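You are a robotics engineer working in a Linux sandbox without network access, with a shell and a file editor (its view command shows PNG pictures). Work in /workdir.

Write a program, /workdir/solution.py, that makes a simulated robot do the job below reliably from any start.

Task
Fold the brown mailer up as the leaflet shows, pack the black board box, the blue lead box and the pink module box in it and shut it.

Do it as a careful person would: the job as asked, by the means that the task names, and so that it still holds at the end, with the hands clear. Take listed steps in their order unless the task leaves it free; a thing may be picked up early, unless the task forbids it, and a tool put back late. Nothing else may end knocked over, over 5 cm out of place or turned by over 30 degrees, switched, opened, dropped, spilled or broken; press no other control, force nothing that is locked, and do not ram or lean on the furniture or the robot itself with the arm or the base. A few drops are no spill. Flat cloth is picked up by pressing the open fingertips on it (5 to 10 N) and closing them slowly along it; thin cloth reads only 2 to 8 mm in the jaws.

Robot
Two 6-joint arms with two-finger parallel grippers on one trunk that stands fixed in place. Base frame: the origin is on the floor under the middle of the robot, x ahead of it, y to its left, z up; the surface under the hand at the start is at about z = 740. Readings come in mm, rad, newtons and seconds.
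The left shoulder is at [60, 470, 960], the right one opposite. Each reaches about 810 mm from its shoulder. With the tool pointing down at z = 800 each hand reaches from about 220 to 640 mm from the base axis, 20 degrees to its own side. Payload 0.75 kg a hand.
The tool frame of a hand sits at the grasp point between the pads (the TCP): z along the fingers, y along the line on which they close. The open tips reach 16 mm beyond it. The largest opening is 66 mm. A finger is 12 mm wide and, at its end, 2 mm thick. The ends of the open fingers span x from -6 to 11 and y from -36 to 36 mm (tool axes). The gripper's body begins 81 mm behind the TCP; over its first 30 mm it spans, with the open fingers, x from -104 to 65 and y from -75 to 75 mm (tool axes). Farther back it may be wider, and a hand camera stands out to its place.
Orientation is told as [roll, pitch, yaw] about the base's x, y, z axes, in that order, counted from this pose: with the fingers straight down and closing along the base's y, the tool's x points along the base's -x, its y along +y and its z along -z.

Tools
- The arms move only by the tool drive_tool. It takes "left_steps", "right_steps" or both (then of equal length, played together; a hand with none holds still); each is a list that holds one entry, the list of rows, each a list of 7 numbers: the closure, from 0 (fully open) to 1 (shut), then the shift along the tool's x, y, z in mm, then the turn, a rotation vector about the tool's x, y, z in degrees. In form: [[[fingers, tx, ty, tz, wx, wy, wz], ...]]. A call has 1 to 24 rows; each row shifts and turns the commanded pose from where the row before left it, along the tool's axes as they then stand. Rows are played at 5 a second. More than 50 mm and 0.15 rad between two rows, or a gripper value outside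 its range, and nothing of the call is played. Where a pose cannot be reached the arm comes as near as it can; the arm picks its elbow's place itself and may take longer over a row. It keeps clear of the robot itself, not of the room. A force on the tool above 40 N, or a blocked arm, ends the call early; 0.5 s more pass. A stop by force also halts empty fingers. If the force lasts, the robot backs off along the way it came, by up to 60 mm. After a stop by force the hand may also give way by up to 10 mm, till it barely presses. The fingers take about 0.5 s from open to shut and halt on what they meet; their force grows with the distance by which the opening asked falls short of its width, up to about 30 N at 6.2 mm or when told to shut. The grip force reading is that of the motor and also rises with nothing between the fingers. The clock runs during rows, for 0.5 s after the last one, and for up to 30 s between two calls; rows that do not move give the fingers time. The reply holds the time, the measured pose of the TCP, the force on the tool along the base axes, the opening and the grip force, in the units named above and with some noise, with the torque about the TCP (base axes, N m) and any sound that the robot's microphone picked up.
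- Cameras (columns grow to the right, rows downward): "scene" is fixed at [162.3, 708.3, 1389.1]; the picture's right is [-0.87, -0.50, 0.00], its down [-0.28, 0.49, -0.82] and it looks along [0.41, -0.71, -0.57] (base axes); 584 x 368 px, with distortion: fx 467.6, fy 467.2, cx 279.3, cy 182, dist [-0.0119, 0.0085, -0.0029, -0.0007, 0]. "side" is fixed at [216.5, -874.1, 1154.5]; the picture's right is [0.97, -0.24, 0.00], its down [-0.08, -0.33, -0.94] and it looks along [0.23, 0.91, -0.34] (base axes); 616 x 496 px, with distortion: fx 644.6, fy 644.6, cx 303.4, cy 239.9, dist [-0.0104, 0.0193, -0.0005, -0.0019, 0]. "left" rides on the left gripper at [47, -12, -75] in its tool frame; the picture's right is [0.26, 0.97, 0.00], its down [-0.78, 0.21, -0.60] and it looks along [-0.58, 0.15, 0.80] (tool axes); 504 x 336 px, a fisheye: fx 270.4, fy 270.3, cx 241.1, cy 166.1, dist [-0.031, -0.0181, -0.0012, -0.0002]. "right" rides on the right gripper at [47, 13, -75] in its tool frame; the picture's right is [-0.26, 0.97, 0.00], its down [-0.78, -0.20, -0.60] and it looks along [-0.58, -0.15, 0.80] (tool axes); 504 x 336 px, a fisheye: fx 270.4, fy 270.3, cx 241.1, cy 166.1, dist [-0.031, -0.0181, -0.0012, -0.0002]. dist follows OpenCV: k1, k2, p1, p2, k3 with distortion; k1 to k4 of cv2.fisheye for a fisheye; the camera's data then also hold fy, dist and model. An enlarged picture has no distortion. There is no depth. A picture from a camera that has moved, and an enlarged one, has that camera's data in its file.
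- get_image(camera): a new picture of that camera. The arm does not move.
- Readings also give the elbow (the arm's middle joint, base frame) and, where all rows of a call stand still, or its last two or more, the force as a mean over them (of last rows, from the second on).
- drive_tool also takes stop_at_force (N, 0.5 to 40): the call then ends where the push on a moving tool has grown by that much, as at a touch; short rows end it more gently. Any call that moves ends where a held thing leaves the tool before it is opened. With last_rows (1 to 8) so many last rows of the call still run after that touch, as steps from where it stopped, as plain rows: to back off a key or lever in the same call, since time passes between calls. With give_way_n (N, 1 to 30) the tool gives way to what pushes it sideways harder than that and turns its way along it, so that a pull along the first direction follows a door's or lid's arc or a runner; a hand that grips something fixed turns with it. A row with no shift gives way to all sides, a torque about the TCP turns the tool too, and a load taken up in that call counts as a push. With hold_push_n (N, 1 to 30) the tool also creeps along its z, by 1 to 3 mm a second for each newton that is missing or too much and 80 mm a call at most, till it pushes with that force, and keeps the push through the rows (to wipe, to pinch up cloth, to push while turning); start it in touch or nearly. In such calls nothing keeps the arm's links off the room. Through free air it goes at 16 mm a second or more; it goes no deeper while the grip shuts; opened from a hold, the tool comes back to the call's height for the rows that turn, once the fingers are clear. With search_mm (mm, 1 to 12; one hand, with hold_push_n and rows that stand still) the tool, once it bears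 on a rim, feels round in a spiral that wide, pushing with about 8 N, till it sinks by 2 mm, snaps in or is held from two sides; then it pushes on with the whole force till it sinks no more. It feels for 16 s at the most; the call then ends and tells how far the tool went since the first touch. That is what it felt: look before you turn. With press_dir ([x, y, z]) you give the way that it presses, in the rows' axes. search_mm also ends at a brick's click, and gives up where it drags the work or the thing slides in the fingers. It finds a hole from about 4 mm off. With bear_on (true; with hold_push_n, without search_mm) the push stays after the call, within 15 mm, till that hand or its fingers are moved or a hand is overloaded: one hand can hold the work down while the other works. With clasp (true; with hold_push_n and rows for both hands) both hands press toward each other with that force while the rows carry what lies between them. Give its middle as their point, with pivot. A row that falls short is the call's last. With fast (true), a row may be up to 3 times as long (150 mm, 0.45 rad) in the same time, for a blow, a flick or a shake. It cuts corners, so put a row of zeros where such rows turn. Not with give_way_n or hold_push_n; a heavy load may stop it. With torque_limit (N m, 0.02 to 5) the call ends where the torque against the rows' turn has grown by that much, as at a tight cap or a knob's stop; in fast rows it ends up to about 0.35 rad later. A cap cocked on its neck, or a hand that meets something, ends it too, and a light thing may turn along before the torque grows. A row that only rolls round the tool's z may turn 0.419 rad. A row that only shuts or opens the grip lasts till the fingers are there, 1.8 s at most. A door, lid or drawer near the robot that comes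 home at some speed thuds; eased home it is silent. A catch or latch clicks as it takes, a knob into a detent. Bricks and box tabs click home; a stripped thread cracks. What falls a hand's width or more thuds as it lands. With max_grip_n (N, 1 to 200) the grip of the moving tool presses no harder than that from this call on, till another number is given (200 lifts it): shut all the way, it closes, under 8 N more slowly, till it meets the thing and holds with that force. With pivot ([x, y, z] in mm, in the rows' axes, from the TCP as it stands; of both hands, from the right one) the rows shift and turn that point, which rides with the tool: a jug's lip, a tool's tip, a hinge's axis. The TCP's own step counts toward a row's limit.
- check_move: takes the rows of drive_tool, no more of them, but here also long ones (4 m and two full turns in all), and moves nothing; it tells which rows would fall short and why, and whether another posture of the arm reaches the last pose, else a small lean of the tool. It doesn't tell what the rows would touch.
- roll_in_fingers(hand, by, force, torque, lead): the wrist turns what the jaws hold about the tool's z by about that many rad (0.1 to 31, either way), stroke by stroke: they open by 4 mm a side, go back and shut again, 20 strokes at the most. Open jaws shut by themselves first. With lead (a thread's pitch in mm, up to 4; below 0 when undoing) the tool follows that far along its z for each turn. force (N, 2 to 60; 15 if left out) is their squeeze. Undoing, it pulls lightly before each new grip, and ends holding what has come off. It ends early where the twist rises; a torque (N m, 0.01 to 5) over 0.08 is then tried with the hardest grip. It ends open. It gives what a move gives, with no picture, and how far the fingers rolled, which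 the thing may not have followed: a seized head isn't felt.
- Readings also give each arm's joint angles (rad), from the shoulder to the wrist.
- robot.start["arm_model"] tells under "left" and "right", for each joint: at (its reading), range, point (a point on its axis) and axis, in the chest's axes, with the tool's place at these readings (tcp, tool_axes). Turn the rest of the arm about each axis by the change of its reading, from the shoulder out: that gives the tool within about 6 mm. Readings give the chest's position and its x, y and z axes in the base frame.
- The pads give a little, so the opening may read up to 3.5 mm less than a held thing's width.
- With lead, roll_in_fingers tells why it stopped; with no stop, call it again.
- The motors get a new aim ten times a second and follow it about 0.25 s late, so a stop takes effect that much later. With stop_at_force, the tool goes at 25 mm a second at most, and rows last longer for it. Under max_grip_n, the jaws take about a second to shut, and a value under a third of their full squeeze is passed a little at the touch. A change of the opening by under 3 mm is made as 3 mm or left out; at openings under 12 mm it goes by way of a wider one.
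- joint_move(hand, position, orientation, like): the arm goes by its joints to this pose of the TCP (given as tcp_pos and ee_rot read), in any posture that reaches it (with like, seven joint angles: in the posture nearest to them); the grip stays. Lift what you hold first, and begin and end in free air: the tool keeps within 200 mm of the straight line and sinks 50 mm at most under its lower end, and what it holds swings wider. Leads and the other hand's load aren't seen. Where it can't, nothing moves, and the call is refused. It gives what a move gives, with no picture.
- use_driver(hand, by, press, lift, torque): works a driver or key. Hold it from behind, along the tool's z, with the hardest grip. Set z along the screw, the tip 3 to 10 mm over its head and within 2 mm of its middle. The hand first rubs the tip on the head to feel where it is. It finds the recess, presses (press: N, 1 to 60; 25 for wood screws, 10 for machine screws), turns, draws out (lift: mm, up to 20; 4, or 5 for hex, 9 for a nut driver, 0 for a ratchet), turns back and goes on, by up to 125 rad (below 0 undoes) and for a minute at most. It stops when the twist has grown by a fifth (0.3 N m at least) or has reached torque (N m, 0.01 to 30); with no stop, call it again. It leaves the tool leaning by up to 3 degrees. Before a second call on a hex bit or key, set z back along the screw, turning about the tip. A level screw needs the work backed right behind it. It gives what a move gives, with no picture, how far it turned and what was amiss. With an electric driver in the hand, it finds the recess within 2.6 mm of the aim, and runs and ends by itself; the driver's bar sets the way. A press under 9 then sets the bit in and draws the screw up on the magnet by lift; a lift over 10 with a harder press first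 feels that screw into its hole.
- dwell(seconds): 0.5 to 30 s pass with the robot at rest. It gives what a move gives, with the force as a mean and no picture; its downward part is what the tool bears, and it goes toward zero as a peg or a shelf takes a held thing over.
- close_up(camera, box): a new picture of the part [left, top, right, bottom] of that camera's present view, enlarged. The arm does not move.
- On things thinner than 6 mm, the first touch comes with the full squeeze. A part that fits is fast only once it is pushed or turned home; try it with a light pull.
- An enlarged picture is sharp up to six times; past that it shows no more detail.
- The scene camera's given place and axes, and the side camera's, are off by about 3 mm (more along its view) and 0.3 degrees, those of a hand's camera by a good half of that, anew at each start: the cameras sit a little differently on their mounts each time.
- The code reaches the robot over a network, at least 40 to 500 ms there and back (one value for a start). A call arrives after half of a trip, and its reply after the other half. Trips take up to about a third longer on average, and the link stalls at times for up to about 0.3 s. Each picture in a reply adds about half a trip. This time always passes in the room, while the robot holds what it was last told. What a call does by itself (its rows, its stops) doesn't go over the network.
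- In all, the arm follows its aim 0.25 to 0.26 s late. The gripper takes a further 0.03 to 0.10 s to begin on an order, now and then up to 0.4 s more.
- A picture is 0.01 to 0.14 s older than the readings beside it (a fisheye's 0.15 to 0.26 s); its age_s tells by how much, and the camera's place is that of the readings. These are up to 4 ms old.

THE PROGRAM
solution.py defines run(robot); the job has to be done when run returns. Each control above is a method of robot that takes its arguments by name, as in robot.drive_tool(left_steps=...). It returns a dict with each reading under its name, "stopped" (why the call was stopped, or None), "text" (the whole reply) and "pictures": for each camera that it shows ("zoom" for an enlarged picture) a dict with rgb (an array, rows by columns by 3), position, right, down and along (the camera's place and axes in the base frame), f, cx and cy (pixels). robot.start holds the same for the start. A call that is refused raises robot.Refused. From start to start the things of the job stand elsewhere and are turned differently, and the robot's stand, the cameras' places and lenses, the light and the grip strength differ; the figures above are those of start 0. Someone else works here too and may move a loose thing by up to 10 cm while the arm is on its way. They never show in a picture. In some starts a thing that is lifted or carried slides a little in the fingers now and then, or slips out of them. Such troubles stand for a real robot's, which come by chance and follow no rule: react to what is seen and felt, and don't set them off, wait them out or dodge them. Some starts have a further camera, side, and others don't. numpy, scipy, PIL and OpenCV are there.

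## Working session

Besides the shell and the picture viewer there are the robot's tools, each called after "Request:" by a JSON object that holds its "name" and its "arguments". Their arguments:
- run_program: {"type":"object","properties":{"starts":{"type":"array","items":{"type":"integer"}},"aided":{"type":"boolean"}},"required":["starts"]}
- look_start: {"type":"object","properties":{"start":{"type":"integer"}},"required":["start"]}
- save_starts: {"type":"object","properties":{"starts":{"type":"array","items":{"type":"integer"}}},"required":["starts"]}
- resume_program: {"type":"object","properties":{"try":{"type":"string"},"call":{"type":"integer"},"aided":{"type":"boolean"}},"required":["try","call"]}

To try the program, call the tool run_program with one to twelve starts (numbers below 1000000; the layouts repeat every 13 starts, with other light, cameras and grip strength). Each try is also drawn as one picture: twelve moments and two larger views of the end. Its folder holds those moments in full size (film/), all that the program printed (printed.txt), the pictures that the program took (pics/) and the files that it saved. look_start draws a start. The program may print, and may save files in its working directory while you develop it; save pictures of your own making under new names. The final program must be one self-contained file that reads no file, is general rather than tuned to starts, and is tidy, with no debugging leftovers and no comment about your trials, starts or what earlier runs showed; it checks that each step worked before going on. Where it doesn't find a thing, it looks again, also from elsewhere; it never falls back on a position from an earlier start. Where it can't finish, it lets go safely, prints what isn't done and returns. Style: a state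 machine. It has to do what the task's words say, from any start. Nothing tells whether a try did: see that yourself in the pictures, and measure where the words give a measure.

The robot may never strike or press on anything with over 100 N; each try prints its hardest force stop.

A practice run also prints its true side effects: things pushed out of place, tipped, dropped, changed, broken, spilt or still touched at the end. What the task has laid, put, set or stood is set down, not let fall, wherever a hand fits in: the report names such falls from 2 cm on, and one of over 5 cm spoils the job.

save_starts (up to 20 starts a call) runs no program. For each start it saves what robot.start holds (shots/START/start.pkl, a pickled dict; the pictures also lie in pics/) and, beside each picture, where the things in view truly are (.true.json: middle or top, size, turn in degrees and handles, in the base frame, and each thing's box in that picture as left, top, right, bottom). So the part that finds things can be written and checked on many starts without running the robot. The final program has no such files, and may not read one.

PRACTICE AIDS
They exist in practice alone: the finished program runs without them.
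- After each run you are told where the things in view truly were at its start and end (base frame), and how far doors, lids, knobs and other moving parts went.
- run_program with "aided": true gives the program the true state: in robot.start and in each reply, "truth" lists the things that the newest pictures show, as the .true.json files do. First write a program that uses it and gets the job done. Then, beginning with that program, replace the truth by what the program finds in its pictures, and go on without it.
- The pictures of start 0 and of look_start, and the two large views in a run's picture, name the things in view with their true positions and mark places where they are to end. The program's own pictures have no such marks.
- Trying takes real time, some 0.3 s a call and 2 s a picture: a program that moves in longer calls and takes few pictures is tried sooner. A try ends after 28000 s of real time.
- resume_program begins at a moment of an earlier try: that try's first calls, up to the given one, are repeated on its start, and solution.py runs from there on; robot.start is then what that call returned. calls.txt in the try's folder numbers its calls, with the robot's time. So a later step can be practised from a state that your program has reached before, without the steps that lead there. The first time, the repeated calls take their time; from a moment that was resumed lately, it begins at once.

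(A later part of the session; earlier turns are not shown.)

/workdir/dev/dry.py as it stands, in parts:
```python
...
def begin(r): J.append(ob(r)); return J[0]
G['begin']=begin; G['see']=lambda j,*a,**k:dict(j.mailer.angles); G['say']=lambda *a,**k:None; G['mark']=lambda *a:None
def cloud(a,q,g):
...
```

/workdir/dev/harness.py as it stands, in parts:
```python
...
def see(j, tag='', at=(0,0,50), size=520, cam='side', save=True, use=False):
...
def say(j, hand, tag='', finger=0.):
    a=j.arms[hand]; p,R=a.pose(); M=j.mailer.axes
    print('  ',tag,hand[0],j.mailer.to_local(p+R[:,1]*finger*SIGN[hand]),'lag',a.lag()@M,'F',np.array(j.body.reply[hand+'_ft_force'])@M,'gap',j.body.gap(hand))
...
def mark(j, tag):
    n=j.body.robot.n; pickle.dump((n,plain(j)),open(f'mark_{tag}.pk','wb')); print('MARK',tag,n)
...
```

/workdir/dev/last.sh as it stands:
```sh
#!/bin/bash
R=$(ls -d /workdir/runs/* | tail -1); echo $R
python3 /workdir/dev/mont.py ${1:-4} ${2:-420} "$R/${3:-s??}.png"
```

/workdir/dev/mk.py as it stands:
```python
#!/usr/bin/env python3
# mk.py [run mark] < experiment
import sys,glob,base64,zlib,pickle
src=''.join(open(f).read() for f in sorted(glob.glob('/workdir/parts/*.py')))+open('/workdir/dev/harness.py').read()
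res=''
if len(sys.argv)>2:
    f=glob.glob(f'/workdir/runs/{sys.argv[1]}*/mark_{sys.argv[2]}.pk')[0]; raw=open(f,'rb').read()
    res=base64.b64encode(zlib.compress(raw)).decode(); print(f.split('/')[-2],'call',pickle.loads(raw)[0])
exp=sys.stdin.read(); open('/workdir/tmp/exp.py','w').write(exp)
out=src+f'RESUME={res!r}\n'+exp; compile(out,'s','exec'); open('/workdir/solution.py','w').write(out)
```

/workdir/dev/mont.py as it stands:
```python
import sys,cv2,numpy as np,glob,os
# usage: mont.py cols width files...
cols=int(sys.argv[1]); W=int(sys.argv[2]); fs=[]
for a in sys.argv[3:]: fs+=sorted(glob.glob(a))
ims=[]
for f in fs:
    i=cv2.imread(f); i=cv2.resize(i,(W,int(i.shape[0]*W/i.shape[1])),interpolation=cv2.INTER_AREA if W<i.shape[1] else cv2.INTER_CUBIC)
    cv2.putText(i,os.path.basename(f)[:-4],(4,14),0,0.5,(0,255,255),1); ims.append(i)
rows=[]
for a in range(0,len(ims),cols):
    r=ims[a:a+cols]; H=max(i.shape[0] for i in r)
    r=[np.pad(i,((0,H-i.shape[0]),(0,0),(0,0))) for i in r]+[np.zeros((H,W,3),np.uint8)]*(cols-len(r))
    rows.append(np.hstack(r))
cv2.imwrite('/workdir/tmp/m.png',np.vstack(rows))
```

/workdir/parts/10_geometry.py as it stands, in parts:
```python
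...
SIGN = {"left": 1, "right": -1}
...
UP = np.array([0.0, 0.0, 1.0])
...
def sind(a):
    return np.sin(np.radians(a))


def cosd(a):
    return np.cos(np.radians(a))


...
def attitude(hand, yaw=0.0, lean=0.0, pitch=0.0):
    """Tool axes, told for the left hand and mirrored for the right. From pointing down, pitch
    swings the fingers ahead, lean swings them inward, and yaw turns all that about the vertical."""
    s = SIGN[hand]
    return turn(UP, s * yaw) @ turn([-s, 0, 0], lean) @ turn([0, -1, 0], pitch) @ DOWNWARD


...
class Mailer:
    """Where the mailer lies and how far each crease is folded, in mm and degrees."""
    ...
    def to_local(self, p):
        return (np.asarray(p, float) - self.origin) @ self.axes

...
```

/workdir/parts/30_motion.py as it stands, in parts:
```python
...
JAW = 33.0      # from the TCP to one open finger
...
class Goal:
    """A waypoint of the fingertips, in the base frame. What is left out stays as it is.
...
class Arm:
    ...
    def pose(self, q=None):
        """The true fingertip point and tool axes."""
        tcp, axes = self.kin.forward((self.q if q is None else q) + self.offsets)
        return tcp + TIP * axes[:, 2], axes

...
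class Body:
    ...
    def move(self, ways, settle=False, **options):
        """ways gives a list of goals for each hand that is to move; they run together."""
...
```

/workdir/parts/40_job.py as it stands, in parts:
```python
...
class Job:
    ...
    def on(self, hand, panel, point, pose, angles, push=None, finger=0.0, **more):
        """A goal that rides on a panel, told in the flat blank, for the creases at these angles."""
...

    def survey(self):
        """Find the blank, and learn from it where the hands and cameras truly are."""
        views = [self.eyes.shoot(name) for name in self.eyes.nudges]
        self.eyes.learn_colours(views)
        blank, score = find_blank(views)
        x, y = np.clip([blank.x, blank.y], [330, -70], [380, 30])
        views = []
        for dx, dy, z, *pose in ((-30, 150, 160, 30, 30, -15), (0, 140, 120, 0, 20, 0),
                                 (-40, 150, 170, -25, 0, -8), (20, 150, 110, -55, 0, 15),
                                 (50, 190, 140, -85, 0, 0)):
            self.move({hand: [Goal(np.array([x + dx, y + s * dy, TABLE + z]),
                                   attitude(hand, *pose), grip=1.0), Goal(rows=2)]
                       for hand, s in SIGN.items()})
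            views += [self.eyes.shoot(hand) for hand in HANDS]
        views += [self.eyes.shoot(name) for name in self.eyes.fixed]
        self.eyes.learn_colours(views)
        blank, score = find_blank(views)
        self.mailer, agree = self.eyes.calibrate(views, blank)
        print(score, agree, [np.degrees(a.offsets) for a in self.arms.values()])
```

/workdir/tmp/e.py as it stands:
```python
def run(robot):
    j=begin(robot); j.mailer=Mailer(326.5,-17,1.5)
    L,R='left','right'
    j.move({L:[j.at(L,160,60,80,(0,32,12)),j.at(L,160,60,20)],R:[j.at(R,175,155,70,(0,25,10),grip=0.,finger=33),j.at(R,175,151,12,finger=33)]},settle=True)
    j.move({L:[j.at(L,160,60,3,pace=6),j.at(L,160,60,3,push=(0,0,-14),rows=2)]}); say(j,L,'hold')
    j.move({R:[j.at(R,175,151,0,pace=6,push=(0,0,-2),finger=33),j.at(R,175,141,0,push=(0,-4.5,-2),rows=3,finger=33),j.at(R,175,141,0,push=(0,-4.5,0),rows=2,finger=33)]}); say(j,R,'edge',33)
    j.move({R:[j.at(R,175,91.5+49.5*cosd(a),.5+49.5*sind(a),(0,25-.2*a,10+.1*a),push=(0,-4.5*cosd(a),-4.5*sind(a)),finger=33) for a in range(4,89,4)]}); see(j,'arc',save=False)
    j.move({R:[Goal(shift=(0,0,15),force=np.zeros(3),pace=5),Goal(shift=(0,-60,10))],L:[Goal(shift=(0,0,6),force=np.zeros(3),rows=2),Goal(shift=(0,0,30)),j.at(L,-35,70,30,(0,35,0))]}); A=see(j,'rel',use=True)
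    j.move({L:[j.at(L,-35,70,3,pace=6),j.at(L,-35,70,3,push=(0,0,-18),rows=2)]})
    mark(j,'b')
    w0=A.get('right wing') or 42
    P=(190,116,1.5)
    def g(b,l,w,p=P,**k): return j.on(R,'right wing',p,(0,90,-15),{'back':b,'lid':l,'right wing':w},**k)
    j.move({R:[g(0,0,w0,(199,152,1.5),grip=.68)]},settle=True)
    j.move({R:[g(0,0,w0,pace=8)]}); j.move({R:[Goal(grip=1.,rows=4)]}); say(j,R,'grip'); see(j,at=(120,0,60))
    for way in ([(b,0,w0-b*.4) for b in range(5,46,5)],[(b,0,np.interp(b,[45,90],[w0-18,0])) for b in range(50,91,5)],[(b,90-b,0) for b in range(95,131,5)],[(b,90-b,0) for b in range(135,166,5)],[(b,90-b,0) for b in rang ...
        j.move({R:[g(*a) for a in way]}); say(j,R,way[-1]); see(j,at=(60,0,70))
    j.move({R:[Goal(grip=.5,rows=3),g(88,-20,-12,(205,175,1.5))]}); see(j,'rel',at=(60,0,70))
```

View /workdir/tmp/m.png

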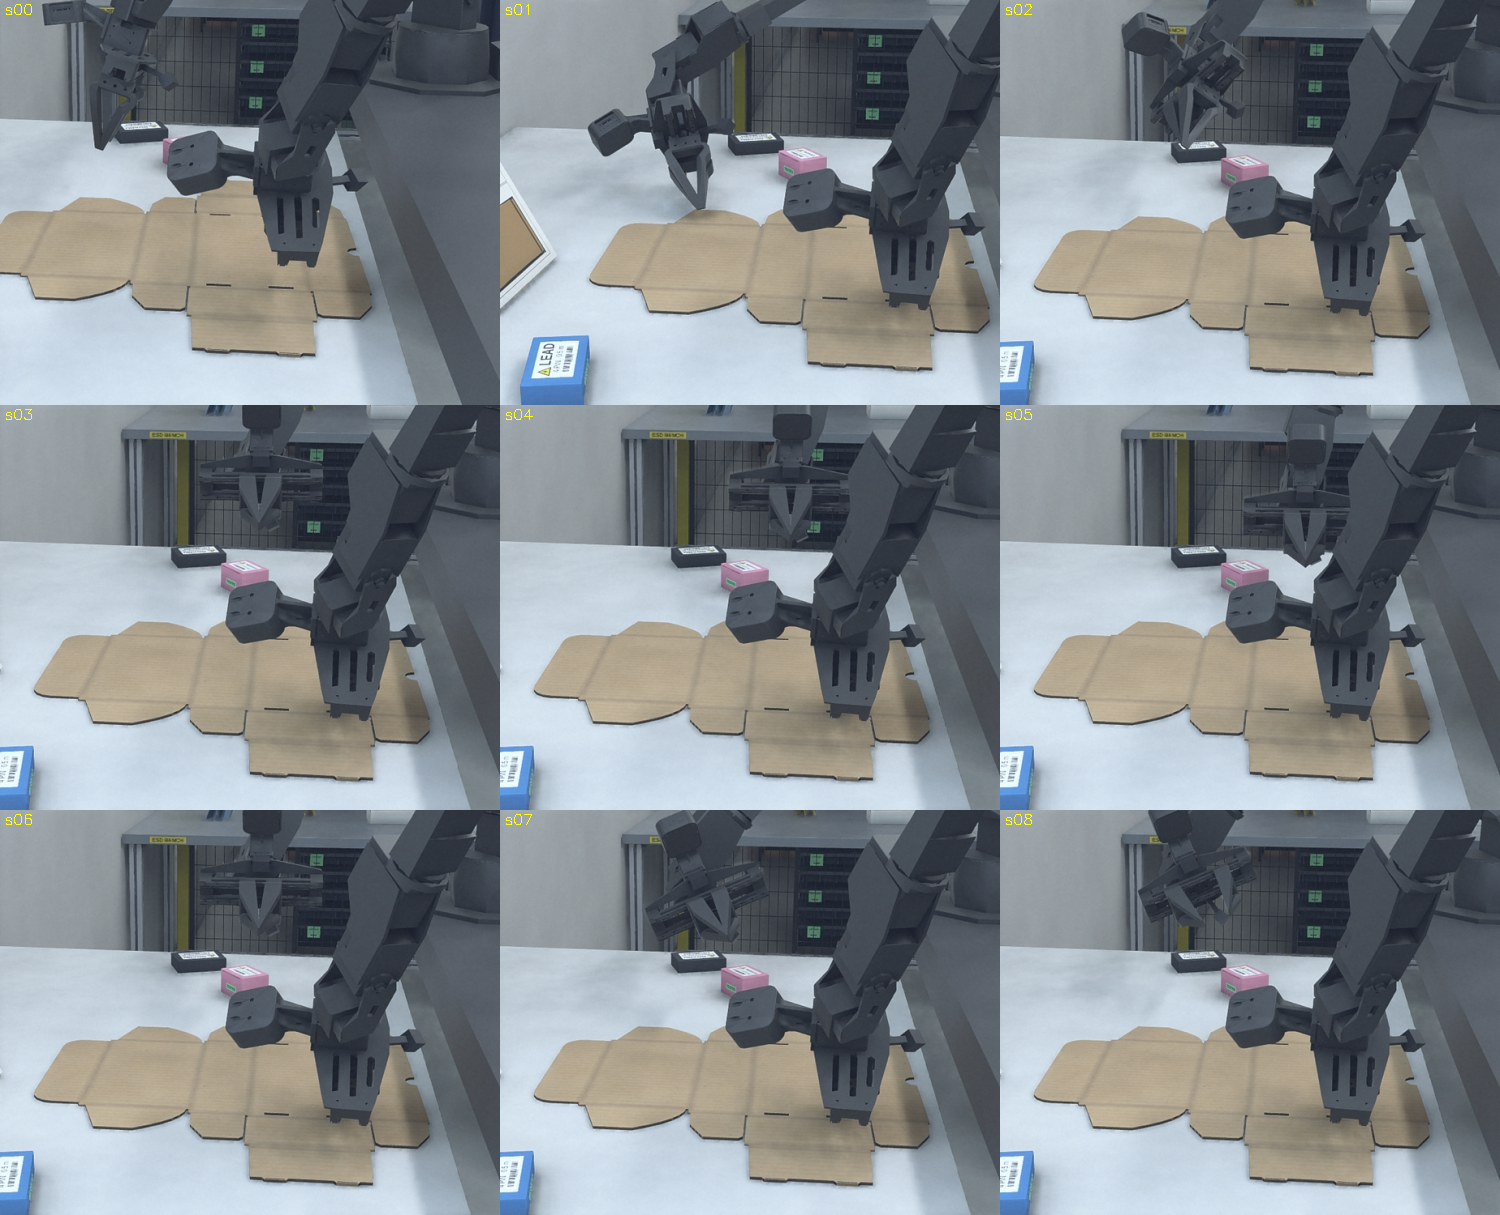

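```bash
cd /workdir; python3 - <<'E'
p='parts/40_job.py'; s=open(p).read()
s=s.replace('''    def survey(self):''','''    def place_of(self, hand, finger=0.0):
        """Where the fingertips are, in the terms of at()."""
        tip, axes = self.arms[hand].pose()
        return self.mailer.to_local(tip + SIGN[hand] * finger * axes[:, 1]) * [1, SIGN[hand], 1]

    def hold(self, hand, u, v, pose, newtons=18):
        """Pin the mailer to the table with the shut fingertips."""
        self.move({hand: [self.at(hand, u, v, 75, pose, grip=1.0), self.at(hand, u, v, 16)]},
                  settle=True)
        self.move({hand: [self.at(hand, u, v, 4, pace=6),
                          Goal(force=-newtons * UP, rows=2)]})

    def let_go(self, *hands, height=70):
        self.move({hand: [Goal(force=np.zeros(3), rows=2), Goal(shift=8 * UP, pace=4),
                          Goal(shift=(height - 8) * UP)] for hand in hands})

    def lift_edge(self, hand, panel, u, v, yaw, lean, pitch, angle, newtons=5.5):
        """Push one open finger against a flat flap's edge and carry that edge round its crease."""
        inward = np.array([sind(yaw), -cosd(yaw), 0])
        edge, before = np.array([u, v, 0.0]), np.array([u, v, 0.0]) - 9 * inward

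        def at(point, **more):
            return self.at(hand, *point, finger=JAW, **more)

        self.move({hand: [at(before + 70 * UP, pose=(yaw, lean, pitch), grip=0.0),
                          at(before + 14 * UP)]}, settle=True)
        self.move({hand: [at(before, pace=5, push=(0, 0, -2))]})
        level = min(self.place_of(hand, JAW)[2], 4.0)
        way = [at(edge + (level - 1) * UP, push=newtons * inward, rows=4),
               at(edge + (level + 2) * UP, rows=14)]
        for a in [3, 4, 5, 6, 8, 10, 13, *range(16, angle + 1, 4)]:
            axes = self.mailer.axes @ attitude(hand, yaw, lean - 0.2 * a, pitch + 0.1 * a)
            way.append(self.on(hand, panel, edge + level * cosd(a) * UP, None, {panel: a},
                               push=newtons * inward, finger=JAW, axes=axes))
        self.move({hand: way})

    def survey(self):''')
open(p,'w').write(s)
p='tmp/e.py'; s=open(p).read()
a=s.index("    j.move({L:[j.at(L,160"); b=s.index("    mark(j,'b')")
s=s[:a]+'''    j.hold(L,160,60,(0,32,12),14)
    j.lift_edge(R,'right wing',178,141,0,25,10,88); say(j,R,'arc',33); see(j,'arc',save=False)
    j.move({R:[Goal(shift=(0,0,15),force=np.zeros(3),pace=5),Goal(shift=(0,-60,10))]}); j.let_go(L); A=see(j,'rel',use=True,save=False)
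    if A.get('right wing',0)<20 and 'fake' not in A: return
    j.hold(L,-35,70,(70,5,-30))
'''+s[b:]
open(p,'w').write(s)
p='dev/dry.py'; s=open(p).read(); s=s.replace("dict(j.mailer.angles)","dict(j.mailer.angles,fake=1)"); open(p,'w').write(s)
E
python3 dev/mk.py 013 a < tmp/e.py; python3 dev/dry.py -v
```

```text
013_start5 call 31
hold:671 low 64 hands 228 q5 25 jump 5 plate 99 {'l': array([40., 47., 83., 36., 25.,  7.])}
hold:673 low 52 hands 239 q5 24 jump 1 plate 218 {'l': array([40., 48., 82., 37., 24.,  5.])}
lift_edge:688 low 78 hands 158 q5 35 jump 6 plate 104 {'r': array([31., 42., 86., 30., 35.,  9.])}
lift_edge:690 low 64 hands 156 q5 34 jump 1 plate 246 {'r': array([31., 44., 86., 31., 34.,  7.])}
lift_edge:698 low 63 hands 73 q5 34 jump 2 plate 220 {'r': array([ 44.,  46.,  69., -10.,  47.,  49.])}
run:6 low 117 hands 76 q5 43 jump 5 plate 220 {'r': array([39., 36., 83., -8., 43., 44.])}
let_go:677 low 52 hands 121 q5 24 jump 3 plate 218 {'l': array([40., 40., 83., 28., 31., 15.])}
hold:671 low 46 hands 120 q5 29 jump 7 plate 60 {'l': array([ 52.,  34., 109.,  53.,  29.,  67.])}
hold:673 low 34 hands 179 q5 28 jump 1 plate 60 {'l': array([ 52.,  35., 108.,  55.,  28.,  64.])}
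run:13 low 55 hands 205 q5 42 jump 10 plate 237 {'r': array([ 18.,  60.,  57.,  52.,  76., -11.])}
run:14 low 31 hands 266 q5 73 jump 1 plate 300 {'r': array([ 21.,  63.,  56.,  54.,  73., -11.])}
run:14 low 37 hands 273 q5 73 jump 0 plate 300 {'r': array([ 21.,  63.,  56.,  54.,  73., -11.])}
run:16 low 49 hands 241 q5 54 jump 9 plate 227 {'r': array([ 21.,  37., 101.,  89.,  54., -85.])}
run:16 low 91 hands 215 q5 55 jump 9 plate 156 {'r': array([  21.,   31.,  118.,  100.,   68., -149.])}
run:16 low 81 hands 202 q5 68 jump 1 plate 119 {'r': array([  24.,   30.,  126.,  105.,   68., -157.])}
run:16 low 51 hands 196 q5 68 jump 1 plate 100 {'r': array([  25.,   35.,  129.,  109.,   70., -164.])}
run:16 low 56 hands 197 q5 68 jump 2 plate 102 {'r': array([  21.,   31.,  118.,  100.,   68., -149.])}
run:16 low 77 hands 218 q5 70 jump 6 plate 167 {'r': array([  18.,   45.,   94.,   84.,   84., -118.])}
run:17 low 77 hands 232 q5 84 jump 3 plate 204 {'r': array([  10.,   44.,   93.,   78.,   89., -117.])}
dry ok
```

Request:
{"name": "resume_program", "arguments": {"try": "013_start5", "call": 31, "aided": true}}

```text
start 5: the program ran to its end; ended at 62 s after 14 calls; force stops 0; side effects: none; picture: runs/018_start5/film.png
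truly, at the start (base frame, mm): brown mailer middle [322.0, 14.0, 741.0], turned -84.0 degrees; black board box middle [491.0, -435.0, 749.0], turned 21.0 degrees; brown mailer inside top [326.0, 15.0, 743.0], turned -84.0 degrees; blue lead box middle [567.0, 263.0, 750.0], turned -77.0 degrees; pink module box middle [413.0, -306.0, 757.0], turned 126.0 degrees; brown mailer back wall middle [407.0, 23.0, 741.0], turned to -0.0 degrees (shut 90.0, open 0.0); brown mailer left outer wall middle [308.0, 146.0, 741.0], turned to -0.0 degrees (shut 90.0, open 0.0); brown mailer left back ear middle [393.0, 147.0, 741.0], turned to 0.0 degrees (shut 90.0, open 0.0); brown mailer right inner wall middle [342.0, -181.0, 741.0], turned to 0.0 degrees (shut 90.0, open 0.0); brown mailer right wall top middle [339.0, -150.0, 741.0], turned to 0.0 degrees (shut 90.0, open 0.0); brown mailer front wall middle [237.0, 6.0, 741.0], turned to 0.0 degrees (shut 90.0, open 0.0); brown mailer left wall top middle [305.0, 178.0, 741.0], turned to 0.0 degrees (shut 90.0, open 0.0); brown mailer right outer wall middle [335.0, -118.0, 741.0], turned to -0.0 degrees (shut 90.0, open 0.0); brown mailer left front ear middle [225.0, 130.0, 741.0], turned to -0.0 degrees (shut 90.0, open 0.0); brown mailer lid middle [490.0, 32.0, 741.0], turned to -0.0 degrees (shut 90.0, open 0.0); brown mailer right back ear middle [418.0, -101.0, 741.0], turned to 0.0 degrees (shut 90.0, open 0.0)
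truly, at the end (base frame, mm): brown mailer middle [331.0, -17.0, 742.0], turned -88.0 degrees; black board box middle [491.0, -435.0, 749.0], turned 21.0 degrees; brown mailer inside top [335.0, -17.0, 743.0], turned -88.0 degrees; blue lead box middle [567.0, 263.0, 750.0], turned -77.0 degrees; pink module box middle [413.0, -306.0, 757.0], turned 126.0 degrees; brown mailer right lid wing middle [504.0, -125.0, 742.0], turned to 2.5 degrees (shut 90.0, open 0.0); brown mailer left lid wing middle [498.0, 101.0, 742.0], turned to 0.3 degrees (shut 90.0, open 0.0); brown mailer lid middle [500.0, -12.0, 741.0], turned to 0.0 degrees (shut 90.0, open 0.0); brown mailer left back ear middle [411.0, 110.0, 742.0], turned to 0.1 degrees (shut 90.0, open 0.0); brown mailer right back ear middle [418.0, -139.0, 742.0], turned to 0.0 degrees (shut 90.0, open 0.0); brown mailer back wall middle [416.0, -14.0, 742.0], turned to -0.1 degrees (shut 90.0, open 0.0); brown mailer tuck flap middle [580.0, -10.0, 742.0], turned to 0.1 degrees (shut 90.0, open 0.0); brown mailer left outer wall middle [327.0, 116.0, 742.0], turned to 0.0 degrees (shut 90.0, open 0.0); brown mailer right outer wall middle [334.0, -149.0, 742.0], turned to 0.0 degrees (shut 90.0, open 0.0); brown mailer right wall top middle [335.0, -182.0, 742.0], turned to 0.2 degrees (shut 90.0, open 0.0); brown mailer left wall top middle [326.0, 148.0, 742.0], turned to 0.4 degrees (shut 90.0, open 0.0)
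truly, parts that move: brown mailer back wall turns from 90 (shut) to 0 (open) degrees: -0 at the start, -0.1 to -0 on the way, -0.1 at the end; brown mailer left outer wall turns from 90 (shut) to 0 (open) degrees: -0 at the start, -0 to -0 on the way, 0 at the end; brown mailer left back ear turns from 90 (shut) to 0 (open) degrees: 0 at the start, 0 to 0.1 on the way, 0.1 at the end; brown mailer right inner wall turns from 90 (shut) to 0 (open) degrees: 0 at the start, 0 to 0 on the way, -0 at the end; brown mailer right wall top turns from 90 (shut) to 0 (open) degrees: 0 at the start, 0 to 0.2 on the way, 0.2 at the end; brown mailer front wall turns from 90 (shut) to 0 (open) degrees: 0 at the start, 0 to 0 on the way, 0 at the end; brown mailer left wall top turns from 90 (shut) to 0 (open) degrees: 0 at the start, 0 to 0.5 on the way, 0.4 at the end; brown mailer right outer wall turns from 90 (shut) to 0 (open) degrees: -0 at the start, -0 to 0.1 on the way, 0 at the end
   arc r [171.  -97.4  39. ] lag [ -6.6  -2.7 -12.3] F [-3.2 -2.6  1.3] gap 65.8
T  arc (329.0, -16.0, 742.0, 2.0, 0) RW=2
T  rel (331.0, -17.0, 742.0, 2.0, 0) RW=2
```

```bash
cd /workdir; cat > tmp/e2.py <<'E'
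def run(robot):
    j=begin(robot); j.mailer=Mailer(326.5,-17,1.5)
    L,R='left','right'
    j.hold(L,160,60,(0,32,12),16)
    def ang():
        j.body.robot.get_image(camera='right'); return j.body.robot.truth.get('brown mailer right lid wing',{}).get('now')
    def at(v,z,**k): return j.at(R,178,v,z,finger=33,**k)
    j.move({R:[at(152,70,pose=(0,25,0),grip=0.)]})
    for lean,pitch,F in ((25,0,2),(25,0,4),(25,0,7),(25,10,2),(25,10,4),(25,10,7),(12,0,2),(12,0,5),(45,0,2),(45,0,5)):
        j.move({R:[at(150,14,pose=(0,lean,pitch),push=(0,0,0))]},settle=True)
        j.move({R:[at(150,0,pace=5,push=(0,0,-2))]}); lv=j.place_of(R,33)[2]
        j.move({R:[at(141,lv-1,push=(0,-F,0),rows=4),at(141,lv+1,rows=8)]}); p0=j.place_of(R,33); a0=ang()
        j.move({R:[at(141,lv+3,rows=4),at(140,lv+8,rows=4)]}); p1=j.place_of(R,33); a1=ang(); f=j.body.reply['right_ft_force']
        j.body.robot.dwell(seconds=4); a2=ang()
        print(lean,pitch,F,'lv',round(lv,1),p0,a0,p1,a1,a2,'slip',round(p1[2]-lv-49.5*sind(a1 or 0),1),f,j.body.robot.truth['brown mailer']['centre'])
        j.move({R:[at(150,lv+8,push=(0,0,0),rows=3)]})
E
python3 dev/mk.py 013 a < tmp/e2.py
```

```text
013_start5 call 31
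```

Request:
{"name": "resume_program", "arguments": {"try": "013_start5", "call": 31, "aided": true}}

```text
start 5: the program ran to its end; ended at 216 s after 119 calls; force stops 0; side effects: sample mailer lid is still touched; picture: runs/019_start5/film.png
truly, at the start (base frame, mm): brown mailer middle [322.0, 14.0, 741.0], turned -84.0 degrees; black board box middle [491.0, -435.0, 749.0], turned 21.0 degrees; brown mailer inside top [326.0, 15.0, 743.0], turned -84.0 degrees; blue lead box middle [567.0, 263.0, 750.0], turned -77.0 degrees; pink module box middle [413.0, -306.0, 757.0], turned 126.0 degrees; brown mailer back wall middle [407.0, 23.0, 741.0], turned to -0.0 degrees (shut 90.0, open 0.0); brown mailer left outer wall middle [308.0, 146.0, 741.0], turned to -0.0 degrees (shut 90.0, open 0.0); brown mailer left back ear middle [393.0, 147.0, 741.0], turned to 0.0 degrees (shut 90.0, open 0.0); brown mailer right inner wall middle [342.0, -181.0, 741.0], turned to 0.0 degrees (shut 90.0, open 0.0); brown mailer right wall top middle [339.0, -150.0, 741.0], turned to 0.0 degrees (shut 90.0, open 0.0); brown mailer front wall middle [237.0, 6.0, 741.0], turned to 0.0 degrees (shut 90.0, open 0.0); brown mailer left wall top middle [305.0, 178.0, 741.0], turned to 0.0 degrees (shut 90.0, open 0.0); brown mailer right outer wall middle [335.0, -118.0, 741.0], turned to -0.0 degrees (shut 90.0, open 0.0); brown mailer left front ear middle [225.0, 130.0, 741.0], turned to -0.0 degrees (shut 90.0, open 0.0); brown mailer lid middle [490.0, 32.0, 741.0], turned to -0.0 degrees (shut 90.0, open 0.0); brown mailer right back ear middle [418.0, -101.0, 741.0], turned to 0.0 degrees (shut 90.0, open 0.0)
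truly, at the end (base frame, mm): brown mailer middle [334.0, -17.0, 742.0], turned -86.0 degrees; black board box middle [491.0, -435.0, 749.0], turned 21.0 degrees; brown mailer inside top [338.0, -17.0, 743.0], turned -86.0 degrees; blue lead box middle [567.0, 263.0, 750.0], turned -77.0 degrees; pink module box middle [413.0, -306.0, 757.0], turned 126.0 degrees; brown mailer left lid wing middle [495.0, 108.0, 742.0], turned to 0.5 degrees (shut 90.0, open 0.0); brown mailer right lid wing middle [512.0, -117.0, 741.0], turned to -0.0 degrees (shut 90.0, open 0.0); brown mailer lid middle [503.0, -5.0, 741.0], turned to 0.1 degrees (shut 90.0, open 0.0); brown mailer right back ear middle [427.0, -136.0, 742.0], turned to 0.0 degrees (shut 90.0, open 0.0); brown mailer left back ear middle [408.0, 113.0, 742.0], turned to 0.3 degrees (shut 90.0, open 0.0); brown mailer back wall middle [419.0, -11.0, 741.0], turned to -0.1 degrees (shut 90.0, open 0.0); brown mailer tuck flap middle [583.0, 1.0, 742.0], turned to 0.1 degrees (shut 90.0, open 0.0); brown mailer left outer wall middle [324.0, 115.0, 742.0], turned to 0.0 degrees (shut 90.0, open 0.0); brown mailer right outer wall middle [344.0, -150.0, 742.0], turned to 0.1 degrees (shut 90.0, open 0.0); brown mailer right wall top middle [346.0, -182.0, 742.0], turned to 0.1 degrees (shut 90.0, open 0.0); brown mailer right inner wall middle [349.0, -214.0, 742.0], turned to -0.0 degrees (shut 90.0, open 0.0)
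truly, parts that move: brown mailer back wall turns from 90 (shut) to 0 (open) degrees: -0 at the start, -0.1 to -0 on the way, -0.1 at the end; brown mailer left outer wall turns from 90 (shut) to 0 (open) degrees: -0 at the start, -0 to -0 on the way, 0 at the end; brown mailer left back ear turns from 90 (shut) to 0 (open) degrees: 0 at the start, 0 to 0.3 on the way, 0.3 at the end; brown mailer right inner wall turns from 90 (shut) to 0 (open) degrees: 0 at the start, 0 to 0 on the way, -0 at the end; brown mailer right wall top turns from 90 (shut) to 0 (open) degrees: 0 at the start, 0 to 0.2 on the way, 0.1 at the end; brown mailer front wall turns from 90 (shut) to 0 (open) degrees: 0 at the start, 0 to 0 on the way, 0 at the end; brown mailer left wall top turns from 90 (shut) to 0 (open) degrees: 0 at the start, 0 to 0.5 on the way, 0.4 at the end; brown mailer right outer wall turns from 90 (shut) to 0 (open) degrees: -0 at the start, -0 to 0.1 on the way, 0.1 at the end
25 0 2 lv 3.1 [178.3 141.3   4.8] 2.6 [178.6 141.    9. ] 7.5 9.5 slip -0.6 [1.0, -5.3, -3.2] [327.0, -18.0, 742.0]
25 0 4 lv 2.4 [178.9 140.    3.4] 1.5 [178.8 139.4   8.7] 7.6 9.6 slip -0.3 [1.9, -8.8, -1.9] [328.0, -17.0, 742.0]
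25 0 7 lv 2.1 [178.9 136.6   3.8] 1.4 [179.1 135.4  10.9] 9.9 12.2 slip 0.3 [1.9, -15.0, -1.1] [330.0, -15.0, 742.0]
25 10 2 lv 3.2 [175.5 136.    3.8] 0.2 [170.4 124.2  13.3] 1.1 1.1 slip 9.1 [0.5, 0.4, -2.1] [330.0, -15.0, 742.0]
25 10 4 lv 3.8 [176.  135.9   3.6] 1.5 [176.3 135.2   9.7] 8.2 9.7 slip -1.2 [2.1, -7.3, -3.2] [330.0, -15.0, 742.0]
25 10 7 lv 3.5 [151.3  91.5  10.4] 0.0 [151.8  91.9  17.2] 0.0 0.0 slip 13.6 [0.3, 1.3, -3.0] [332.0, -16.0, 742.0]
12 0 2 lv 2.0 [175.4 134.7   3.7] 2.0 [175.4 134.8   7.2] 6.5 8.4 slip -0.4 [1.0, -3.4, -2.7] [332.0, -16.0, 742.0]
12 0 5 lv 1.5 [175.3 134.8   3.2] 1.0 [174.6 134.4   4.6] 3.9 5.9 slip -0.2 [1.2, -9.4, -3.1] [332.0, -17.0, 742.0]
45 0 2 lv 2.7 [177.8 134.7   4.4] 1.4 [172.7 123.8  14.4] 0.5 0.5 slip 11.2 [4.0, 1.5, -2.5] [332.0, -17.0, 742.0]
45 0 5 lv 2.3 [177.9 133.7   4.6] 1.6 [178.9 132.3  12.9] 9.2 10.4 slip 2.6 [4.3, -7.2, -1.4] [334.0, -17.0, 742.0]
```

```bash
cd /workdir; python3 - <<'E'
p='parts/40_job.py'; s=open(p).read()
s=s.replace("yaw, lean, pitch, angle, newtons=5.5","yaw, lean, angle, newtons=4.0").replace("pose=(yaw, lean, pitch)","pose=(yaw, lean)").replace("lean - 0.2 * a, pitch + 0.1 * a)","lean - 0.2 * a)")
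s=s.replace("at(edge + (level + 2) * UP, rows=14)]","at(edge + (level + 1) * UP, rows=8)]").replace("[3, 4, 5, 6, 8, 10, 13,","[2, 3, 4, 6, 8, 10, 13,")
open(p,'w').write(s)
p='tmp/e.py'; s=open(p).read()
s=s.replace("0,25,10,88","0,20,80"); open(p,'w').write(s)
E
python3 dev/mk.py 013 a < tmp/e.py; python3 dev/dry.py
```

```text
013_start5 call 31
hold:673 low 34 hands 202 q5 28 jump 1 plate 60 {'l': array([ 52.,  35., 108.,  55.,  28.,  64.])}
run:14 low 31 hands 266 q5 73 jump 1 plate 300 {'r': array([ 21.,  63.,  56.,  54.,  73., -11.])}
run:14 low 37 hands 273 q5 73 jump 0 plate 300 {'r': array([ 21.,  63.,  56.,  54.,  73., -11.])}
dry ok
```

Request:
{"name": "resume_program", "arguments": {"try": "013_start5", "call": 31, "aided": true}}

```text
start 5: the program ran to its end; ended at 97 s after 40 calls; force stops 0; side effects: sample mailer is still touched; picture: runs/020_start5/film.png
truly, at the start (base frame, mm): brown mailer middle [322.0, 14.0, 741.0], turned -84.0 degrees; black board box middle [491.0, -435.0, 749.0], turned 21.0 degrees; brown mailer inside top [326.0, 15.0, 743.0], turned -84.0 degrees; blue lead box middle [567.0, 263.0, 750.0], turned -77.0 degrees; pink module box middle [413.0, -306.0, 757.0], turned 126.0 degrees; brown mailer back wall middle [407.0, 23.0, 741.0], turned to -0.0 degrees (shut 90.0, open 0.0); brown mailer left outer wall middle [308.0, 146.0, 741.0], turned to -0.0 degrees (shut 90.0, open 0.0); brown mailer left back ear middle [393.0, 147.0, 741.0], turned to 0.0 degrees (shut 90.0, open 0.0); brown mailer right inner wall middle [342.0, -181.0, 741.0], turned to 0.0 degrees (shut 90.0, open 0.0); brown mailer right wall top middle [339.0, -150.0, 741.0], turned to 0.0 degrees (shut 90.0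, open 0.0); brown mailer front wall middle [237.0, 6.0, 741.0], turned to 0.0 degrees (shut 90.0, open 0.0); brown mailer left wall top middle [305.0, 178.0, 741.0], turned to 0.0 degrees (shut 90.0, open 0.0); brown mailer right outer wall middle [335.0, -118.0, 741.0], turned to -0.0 degrees (shut 90.0, open 0.0); brown mailer left front ear middle [225.0, 130.0, 741.0], turned to -0.0 degrees (shut 90.0, open 0.0); brown mailer lid middle [490.0, 32.0, 741.0], turned to -0.0 degrees (shut 90.0, open 0.0); brown mailer right back ear middle [418.0, -101.0, 741.0], turned to 0.0 degrees (shut 90.0, open 0.0)
truly, at the end (base frame, mm): brown mailer middle [324.0, -20.0, 741.0], turned -91.0 degrees; black board box middle [491.0, -435.0, 749.0], turned 21.0 degrees; brown mailer inside top [328.0, -20.0, 743.0], turned -91.0 degrees; blue lead box middle [567.0, 263.0, 750.0], turned -77.0 degrees; pink module box middle [413.0, -306.0, 757.0], turned 126.0 degrees; brown mailer left outer wall middle [326.0, 112.0, 742.0], turned to 0.8 degrees (shut 90.0, open 0.0); brown mailer left front ear middle [242.0, 106.0, 742.0], turned to 0.6 degrees (shut 90.0, open 0.0); brown mailer right lid wing middle [451.0, -135.0, 830.0], turned to 8.9 degrees (shut 90.0, open 0.0); brown mailer front wall middle [239.0, -19.0, 742.0], turned to 1.3 degrees (shut 90.0, open 0.0); brown mailer left wall top middle [327.0, 145.0, 742.0], turned to 0.4 degrees (shut 90.0, open 0.0); brown mailer left back ear middle [401.0, 104.0, 762.0], turned to 0.1 degrees (shut 90.0, open 0.0); brown mailer left inner wall middle [327.0, 177.0, 743.0], turned to -0.0 degrees (shut 90.0, open 0.0); brown mailer back wall middle [400.0, -21.0, 763.0], turned to 48.6 degrees (shut 90.0, open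 0.0); brown mailer right back ear middle [397.0, -146.0, 762.0], turned to 0.1 degrees (shut 90.0, open 0.0); brown mailer left lid wing middle [457.0, 91.0, 827.0], turned to -1.3 degrees (shut 90.0, open 0.0); brown mailer lid middle [454.0, -22.0, 827.0], turned to 0.9 degrees (shut 90.0, open 0.0)
truly, parts that move: brown mailer back wall turns from 90 (shut) to 0 (open) degrees: -0 at the start, -0.1 to 97.4 on the way, 48.6 at the end; brown mailer left outer wall turns from 90 (shut) to 0 (open) degrees: -0 at the start, -0 to 1 on the way, 0.8 at the end; brown mailer left back ear turns from 90 (shut) to 0 (open) degrees: 0 at the start, 0 to 0.1 on the way, 0.1 at the end; brown mailer right inner wall turns from 90 (shut) to 0 (open) degrees: 0 at the start, 0 to 0 on the way, -0 at the end; brown mailer right wall top turns from 90 (shut) to 0 (open) degrees: 0 at the start, 0 to 0.2 on the way, 0.2 at the end; brown mailer front wall turns from 90 (shut) to 0 (open) degrees: 0 at the start, 0 to 2.2 on the way, 1.3 at the end; brown mailer left wall top turns from 90 (shut) to 0 (open) degrees: 0 at the start, 0 to 0.5 on the way, 0.4 at the end; brown mailer right outer wall turns from 90 (shut) to 0 (open) degrees: -0 at the start, -0 to -0 on the way, 0 at the end
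   arc r [ 179.3 -104.9   50.1] lag [ 1.6 -3.8 -0.3] F [-6.5 -7.6  6.9] gap 66.0
T  arc (327.0, -17.0, 742.0, 2.0, 0) RW=75
T  rel (328.0, -18.0, 742.0, 2.0, 0) RW=37
MARK b 50
   grip r [ 191.1 -108.7   15.4] lag [ 1.1  2.3 -0.9] F [-2.4 -2.4  0.2] gap 1.9
T 0  (328.0, -18.0, 741.0, 2.0, 0) RW=37
   (45, 0, 19.1) r [ 148.6 -116.3   98.9] lag [ 3.3 -1.7 -2.7] F [ 4.3  0.7 -4.6] gap 1.9
T 1  (326.0, -19.0, 744.0, 0.0, 2) back=34 front=2 LO=1 lid=8 RW=19
   (90, 0, np.float64(0.0)) r [  59.9 -116.6  135.2] lag [ 3.4 -0.6  0.2] F [ 5.1  1.  -4. ] gap 1.9
T 2  (325.0, -20.0, 742.0, 0.0, 0) back=82 front=1 LO=1 lid=8 RW=-1
   (130, -40, 0) r [  35.6 -118.3  135.5] lag [16.3 -2.3 14.1] F [ 4.2 -1.3  9.3] gap 1.9
T 3  (322.0, -21.0, 741.0, -2.0, 0) back=95 front=1 LO=1 lid=-1 RW=-1
   (165, -75, 0) r [  30.5 -117.   131. ] lag [30. -1. 39.] F [ 3.  -5.6 30.5] gap 2.2
T 4  (322.0, -21.0, 741.0, -2.0, 0) back=97 front=1 LO=1 LW=-8 lid=-2 RW=1
   (90, 0, 0) r [  57.5 -115.2  132.7] lag [ 1.   0.8 -2.3] F [-2.9 -1.  -0.1] gap 1.9
T 5  (324.0, -20.0, 742.0, -1.0, 1) back=84 front=1 LFE=1 LO=1 lid=5 RW=-3
   (88, -20, -12) r [  94.9 -116.9  125.6] lag [ 3.3 -1.4 -2. ] F [-1.7  0.1 -1.4] gap 1.9
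T 6  (324.0, -20.0, 743.0, -1.0, 1) back=72 front=1 LFE=1 LO=1 lid=-3 RW=-14
T 7 rel (324.0, -20.0, 741.0, -1.0, 0) back=49 front=1 LFE=1 LO=1 LW=-1 lid=1 RW=9
```

```bash
cd /workdir; dev/last.sh 3 500 's0[123467]'
```

```text
/workdir/runs/020_start5
```

View /workdir/tmp/m.png

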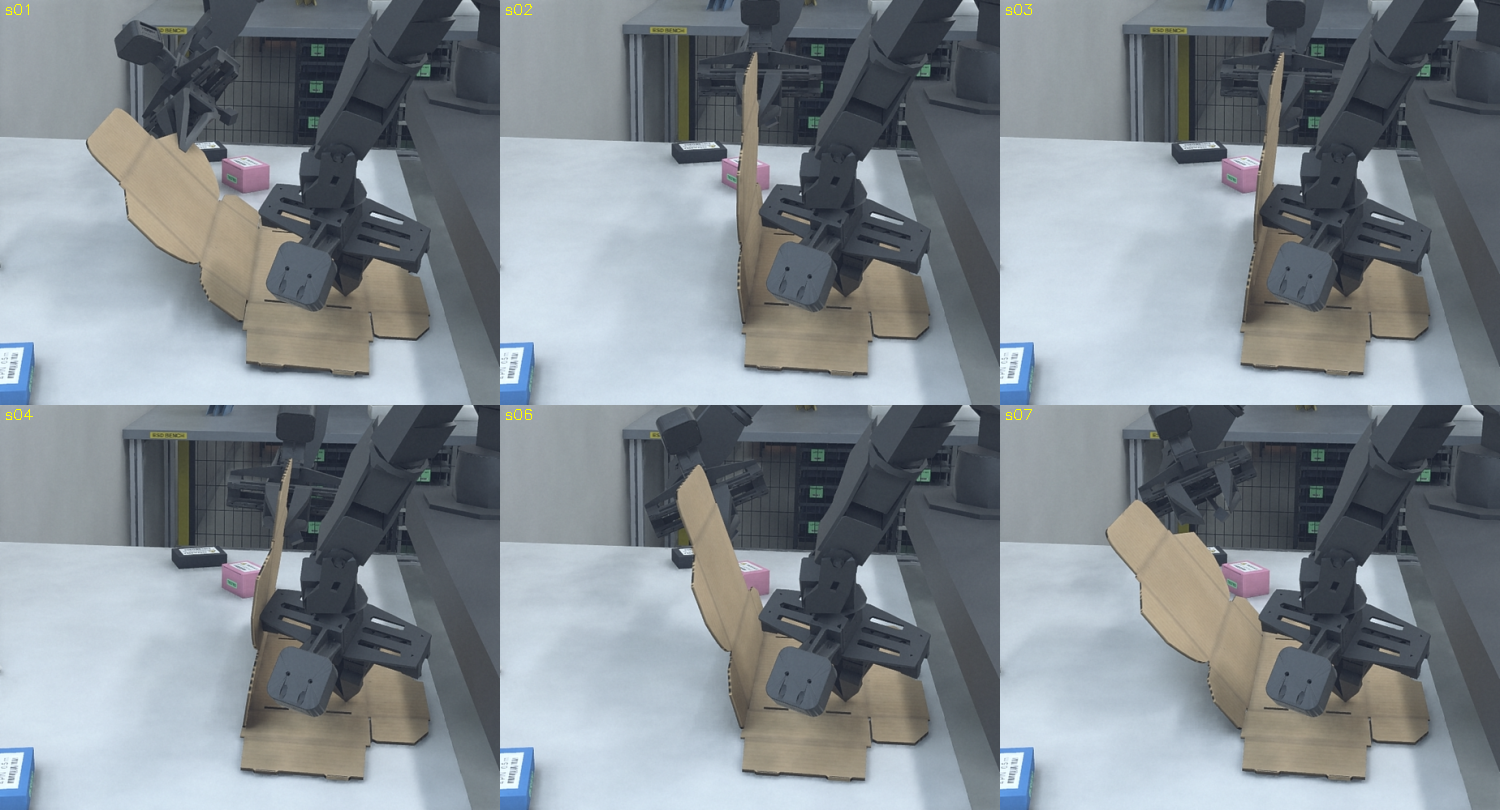

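```bash
cd /workdir; cat > tmp/e.py <<'E'
def run(robot):
    j=begin(robot); L,R='left','right'
    w0=37; P=(190,116,1.5)
    def g(b,l,w,p=P,**k): return j.on(R,'right wing',p,(0,90,-15),{'back':b,'lid':l,'right wing':w},**k)
    j.move({R:[g(0,0,w0,(199,152,1.5),grip=.68)]},settle=True)
    j.move({R:[g(0,0,w0,pace=8),Goal(grip=1.,rows=4)]})
    j.move({R:[g(b,0,np.interp(b,[0,70],[w0,0]),push=(-b/30,0,0)) for b in range(5,86,5)]}); see(j,save=False)
    j.let_go(L); see(j,save=False); j.hold(L,0,205,(0,25,0)); see(j,at=(60,0,70))
    for way in ([(b,90-b,0) for b in range(90,111,5)],[(b,90-b,0) for b in range(115,131,5)]):
        j.move({R:[g(*a) for a in way]}); say(j,R,way[-1]); A=see(j,at=(60,0,70))
    mark(j,'c')
    if A.get('lid',0)<-10: W=([(b,90-b,0) for b in range(135,166,5)],[(b,90-b,0) for b in range(160,89,-10)])
    else: W=([(b,0,0) for b in range(110,131,5)],[(b,0,0) for b in range(135,146,5)],[(b,0,0) for b in range(140,79,-10)])
    for way in W:
        j.move({R:[g(*a) for a in way]}); say(j,R,way[-1]); see(j,at=(60,0,70))
    j.move({R:[Goal(grip=.3,rows=3,force=np.zeros(3)),g(*way[-1],(205,175,1.5))]}); see(j,'rel',at=(60,0,70))
E
python3 dev/mk.py 020 b < tmp/e.py; python3 dev/dry.py; python3 -c "
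import pickle;print(pickle.load(open('shots/5/start.pkl','rb'))['arm_model']['right']['range'])"
```

```text
020_start5 call 50
run:6 low 21 hands 270 q5 75 jump 1 plate 303 {'r': array([ 19.,  65.,  56.,  58.,  75., -16.])}
run:7 low 37 hands 220 q5 65 jump 8 plate 172 {'r': array([  20.,   33.,  114.,   96.,   69., -141.])}
let_go:677 low 34 hands 216 q5 27 jump 5 plate 60 {'l': array([ 52.,  26., 108.,  42.,  34.,  81.])}
DRY FAIL Trouble('the place [ 343. -134.  867.] is out of reach') [('run', 15), ('move', 551), ('plan', 510)]
[[-3.05433, 3.05433], [-1.81514, 1.22173], [0.0, 0.0], [0.03491, 3.10669], [-3.05433, 3.05433], [-1.8326, 2.19911], [-3.05433, 3.05433]]
```

```bash
cd /workdir; sed -i 's/    else: W=.*/    else: W=([(b,0,0) for b in range(100,79,-10)],)/' tmp/e.py; python3 dev/mk.py 020 b < tmp/e.py; python3 dev/dry.py | tail -1
```

```text
020_start5 call 50
dry ok
```

Request:
{"name": "resume_program", "arguments": {"try": "020_start5", "call": 50, "aided": true}}

```text
start 5: the program ran to its end; ended at 100 s after 21 calls; force stops 0; side effects: sample mailer left inner is still touched; picture: runs/021_start5/film.png
truly, at the start (base frame, mm): brown mailer middle [322.0, 14.0, 741.0], turned -84.0 degrees; black board box middle [491.0, -435.0, 749.0], turned 21.0 degrees; brown mailer inside top [326.0, 15.0, 743.0], turned -84.0 degrees; blue lead box middle [567.0, 263.0, 750.0], turned -77.0 degrees; pink module box middle [413.0, -306.0, 757.0], turned 126.0 degrees; brown mailer back wall middle [407.0, 23.0, 741.0], turned to -0.0 degrees (shut 90.0, open 0.0); brown mailer left outer wall middle [308.0, 146.0, 741.0], turned to -0.0 degrees (shut 90.0, open 0.0); brown mailer left back ear middle [393.0,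 147.0, 741.0], turned to 0.0 degrees (shut 90.0, open 0.0); brown mailer right inner wall middle [342.0, -181.0, 741.0], turned to 0.0 degrees (shut 90.0, open 0.0); brown mailer right wall top middle [339.0, -150.0, 741.0], turned to 0.0 degrees (shut 90.0, open 0.0); brown mailer front wall middle [237.0, 6.0, 741.0], turned to 0.0 degrees (shut 90.0, open 0.0); brown mailer left wall top middle [305.0, 178.0, 741.0], turned to 0.0 degrees (shut 90.0, open 0.0); brown mailer right outer wall middle [335.0, -118.0, 741.0], turned to -0.0 degrees (shut 90.0, open 0.0); brown mailer left front ear middle [225.0, 130.0, 741.0], turned to -0.0 degrees (shut 90.0, open 0.0); brown mailer lid middle [490.0, 32.0, 741.0], turned to -0.0 degrees (shut 90.0, open 0.0); brown mailer right back ear middle [418.0, -101.0, 741.0], turned to 0.0 degrees (shut 90.0, open 0.0)
truly, at the end (base frame, mm): brown mailer middle [316.0, -20.0, 741.0], turned -90.0 degrees; black board box middle [491.0, -435.0, 749.0], turned 21.0 degrees; brown mailer inside top [320.0, -20.0, 743.0], turned -90.0 degrees; blue lead box middle [567.0, 263.0, 750.0], turned -77.0 degrees; pink module box middle [413.0, -306.0, 757.0], turned 126.0 degrees; brown mailer left inner wall middle [314.0, 176.0, 741.0], turned to 0.3 degrees (shut 90.0, open 0.0); brown mailer left wall top middle [314.0, 145.0, 741.0], turned to -0.3 degrees (shut 90.0, open 0.0); brown mailer left outer wall middle [315.0, 112.0, 741.0], turned to -0.0 degrees (shut 90.0, open 0.0); brown mailer right lid wing middle [448.0, -131.0, 827.0], turned to 18.7 degrees (shut 90.0, open 0.0); brown mailer left back ear middle [391.0, 105.0, 761.0], turned to 0.1 degrees (shut 90.0, open 0.0); brown mailer left front ear middle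 [231.0, 104.0, 742.0], turned to 0.2 degrees (shut 90.0, open 0.0); brown mailer right back ear middle [393.0, -145.0, 761.0], turned to 0.1 degrees (shut 90.0, open 0.0); brown mailer left lid wing middle [451.0, 94.0, 823.0], turned to 0.2 degrees (shut 90.0, open 0.0); brown mailer right inner wall middle [317.0, -217.0, 742.0], turned to -0.0 degrees (shut 90.0, open 0.0); brown mailer right wall top middle [317.0, -185.0, 742.0], turned to 0.2 degrees (shut 90.0, open 0.0); brown mailer right outer wall middle [317.0, -153.0, 742.0], turned to 0.5 degrees (shut 90.0, open 0.0)
truly, parts that move: brown mailer back wall turns from 90 (shut) to 0 (open) degrees: -0 at the start, -0.1 to 76.9 on the way, 75.4 at the end; brown mailer left outer wall turns from 90 (shut) to 0 (open) degrees: -0 at the start, -5.3 to 0.2 on the way, -0 at the end; brown mailer left back ear turns from 90 (shut) to 0 (open) degrees: 0 at the start, 0 to 0.1 on the way, 0.1 at the end; brown mailer right inner wall turns from 90 (shut) to 0 (open) degrees: 0 at the start, 0 to 0 on the way, -0 at the end; brown mailer right wall top turns from 90 (shut) to 0 (open) degrees: 0 at the start, 0 to 0.2 on the way, 0.2 at the end; brown mailer front wall turns from 90 (shut) to 0 (open) degrees: 0 at the start, 0 to 1.1 on the way, 0.9 at the end; brown mailer left wall top turns from 90 (shut) to 0 (open) degrees: 0 at the start, -0.3 to 1.4 on the way, -0.3 at the end; brown mailer right outer wall turns from 90 (shut) to 0 (open) degrees: -0 at the start, -0 to 1.5 on the way, 0.5 at the end
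T   (324.0, -20.0, 741.0, -1.0, 0) back=77 front=1 lid=9 RW=-2
T   (318.0, -20.0, 742.0, 0.0, 0) back=75 front=1 lid=10 RW=-2
T 0  (316.0, -20.0, 742.0, 1.0, 0) lid=9 RW=-2
   (110, -20, 0) r [  41.2 -117.8  134.5] lag [ 4.5 -1.8  3. ] F [5.8 1.5 2.3] gap 1.9
T 1  (316.0, -20.0, 743.0, 0.0, 1) LI=2 LO=-3 LR=1 lid=3 RO=1 RW=-1
   (130, -40, 0) r [  32.4 -118.4  134.1] lag [13.2 -2.4 12.7] F [ 4.9 -2.7 14.3] gap 1.9
T 2  (316.0, -20.0, 744.0, 0.0, 1) LI=3 LO=-5 LR=1 lid=-1 RO=2
MARK c 67
   (80, 0, 0) r [  77.1 -116.9  130.1] lag [-2.6 -0.9 -2.9] F [-2.6 -0.7  4.3] gap 1.9
T 3  (316.0, -20.0, 741.0, 0.0, 0) lid=8 RO=1 RW=-3
T 4 rel (316.0, -20.0, 741.0, 0.0, 0) RW=19
```

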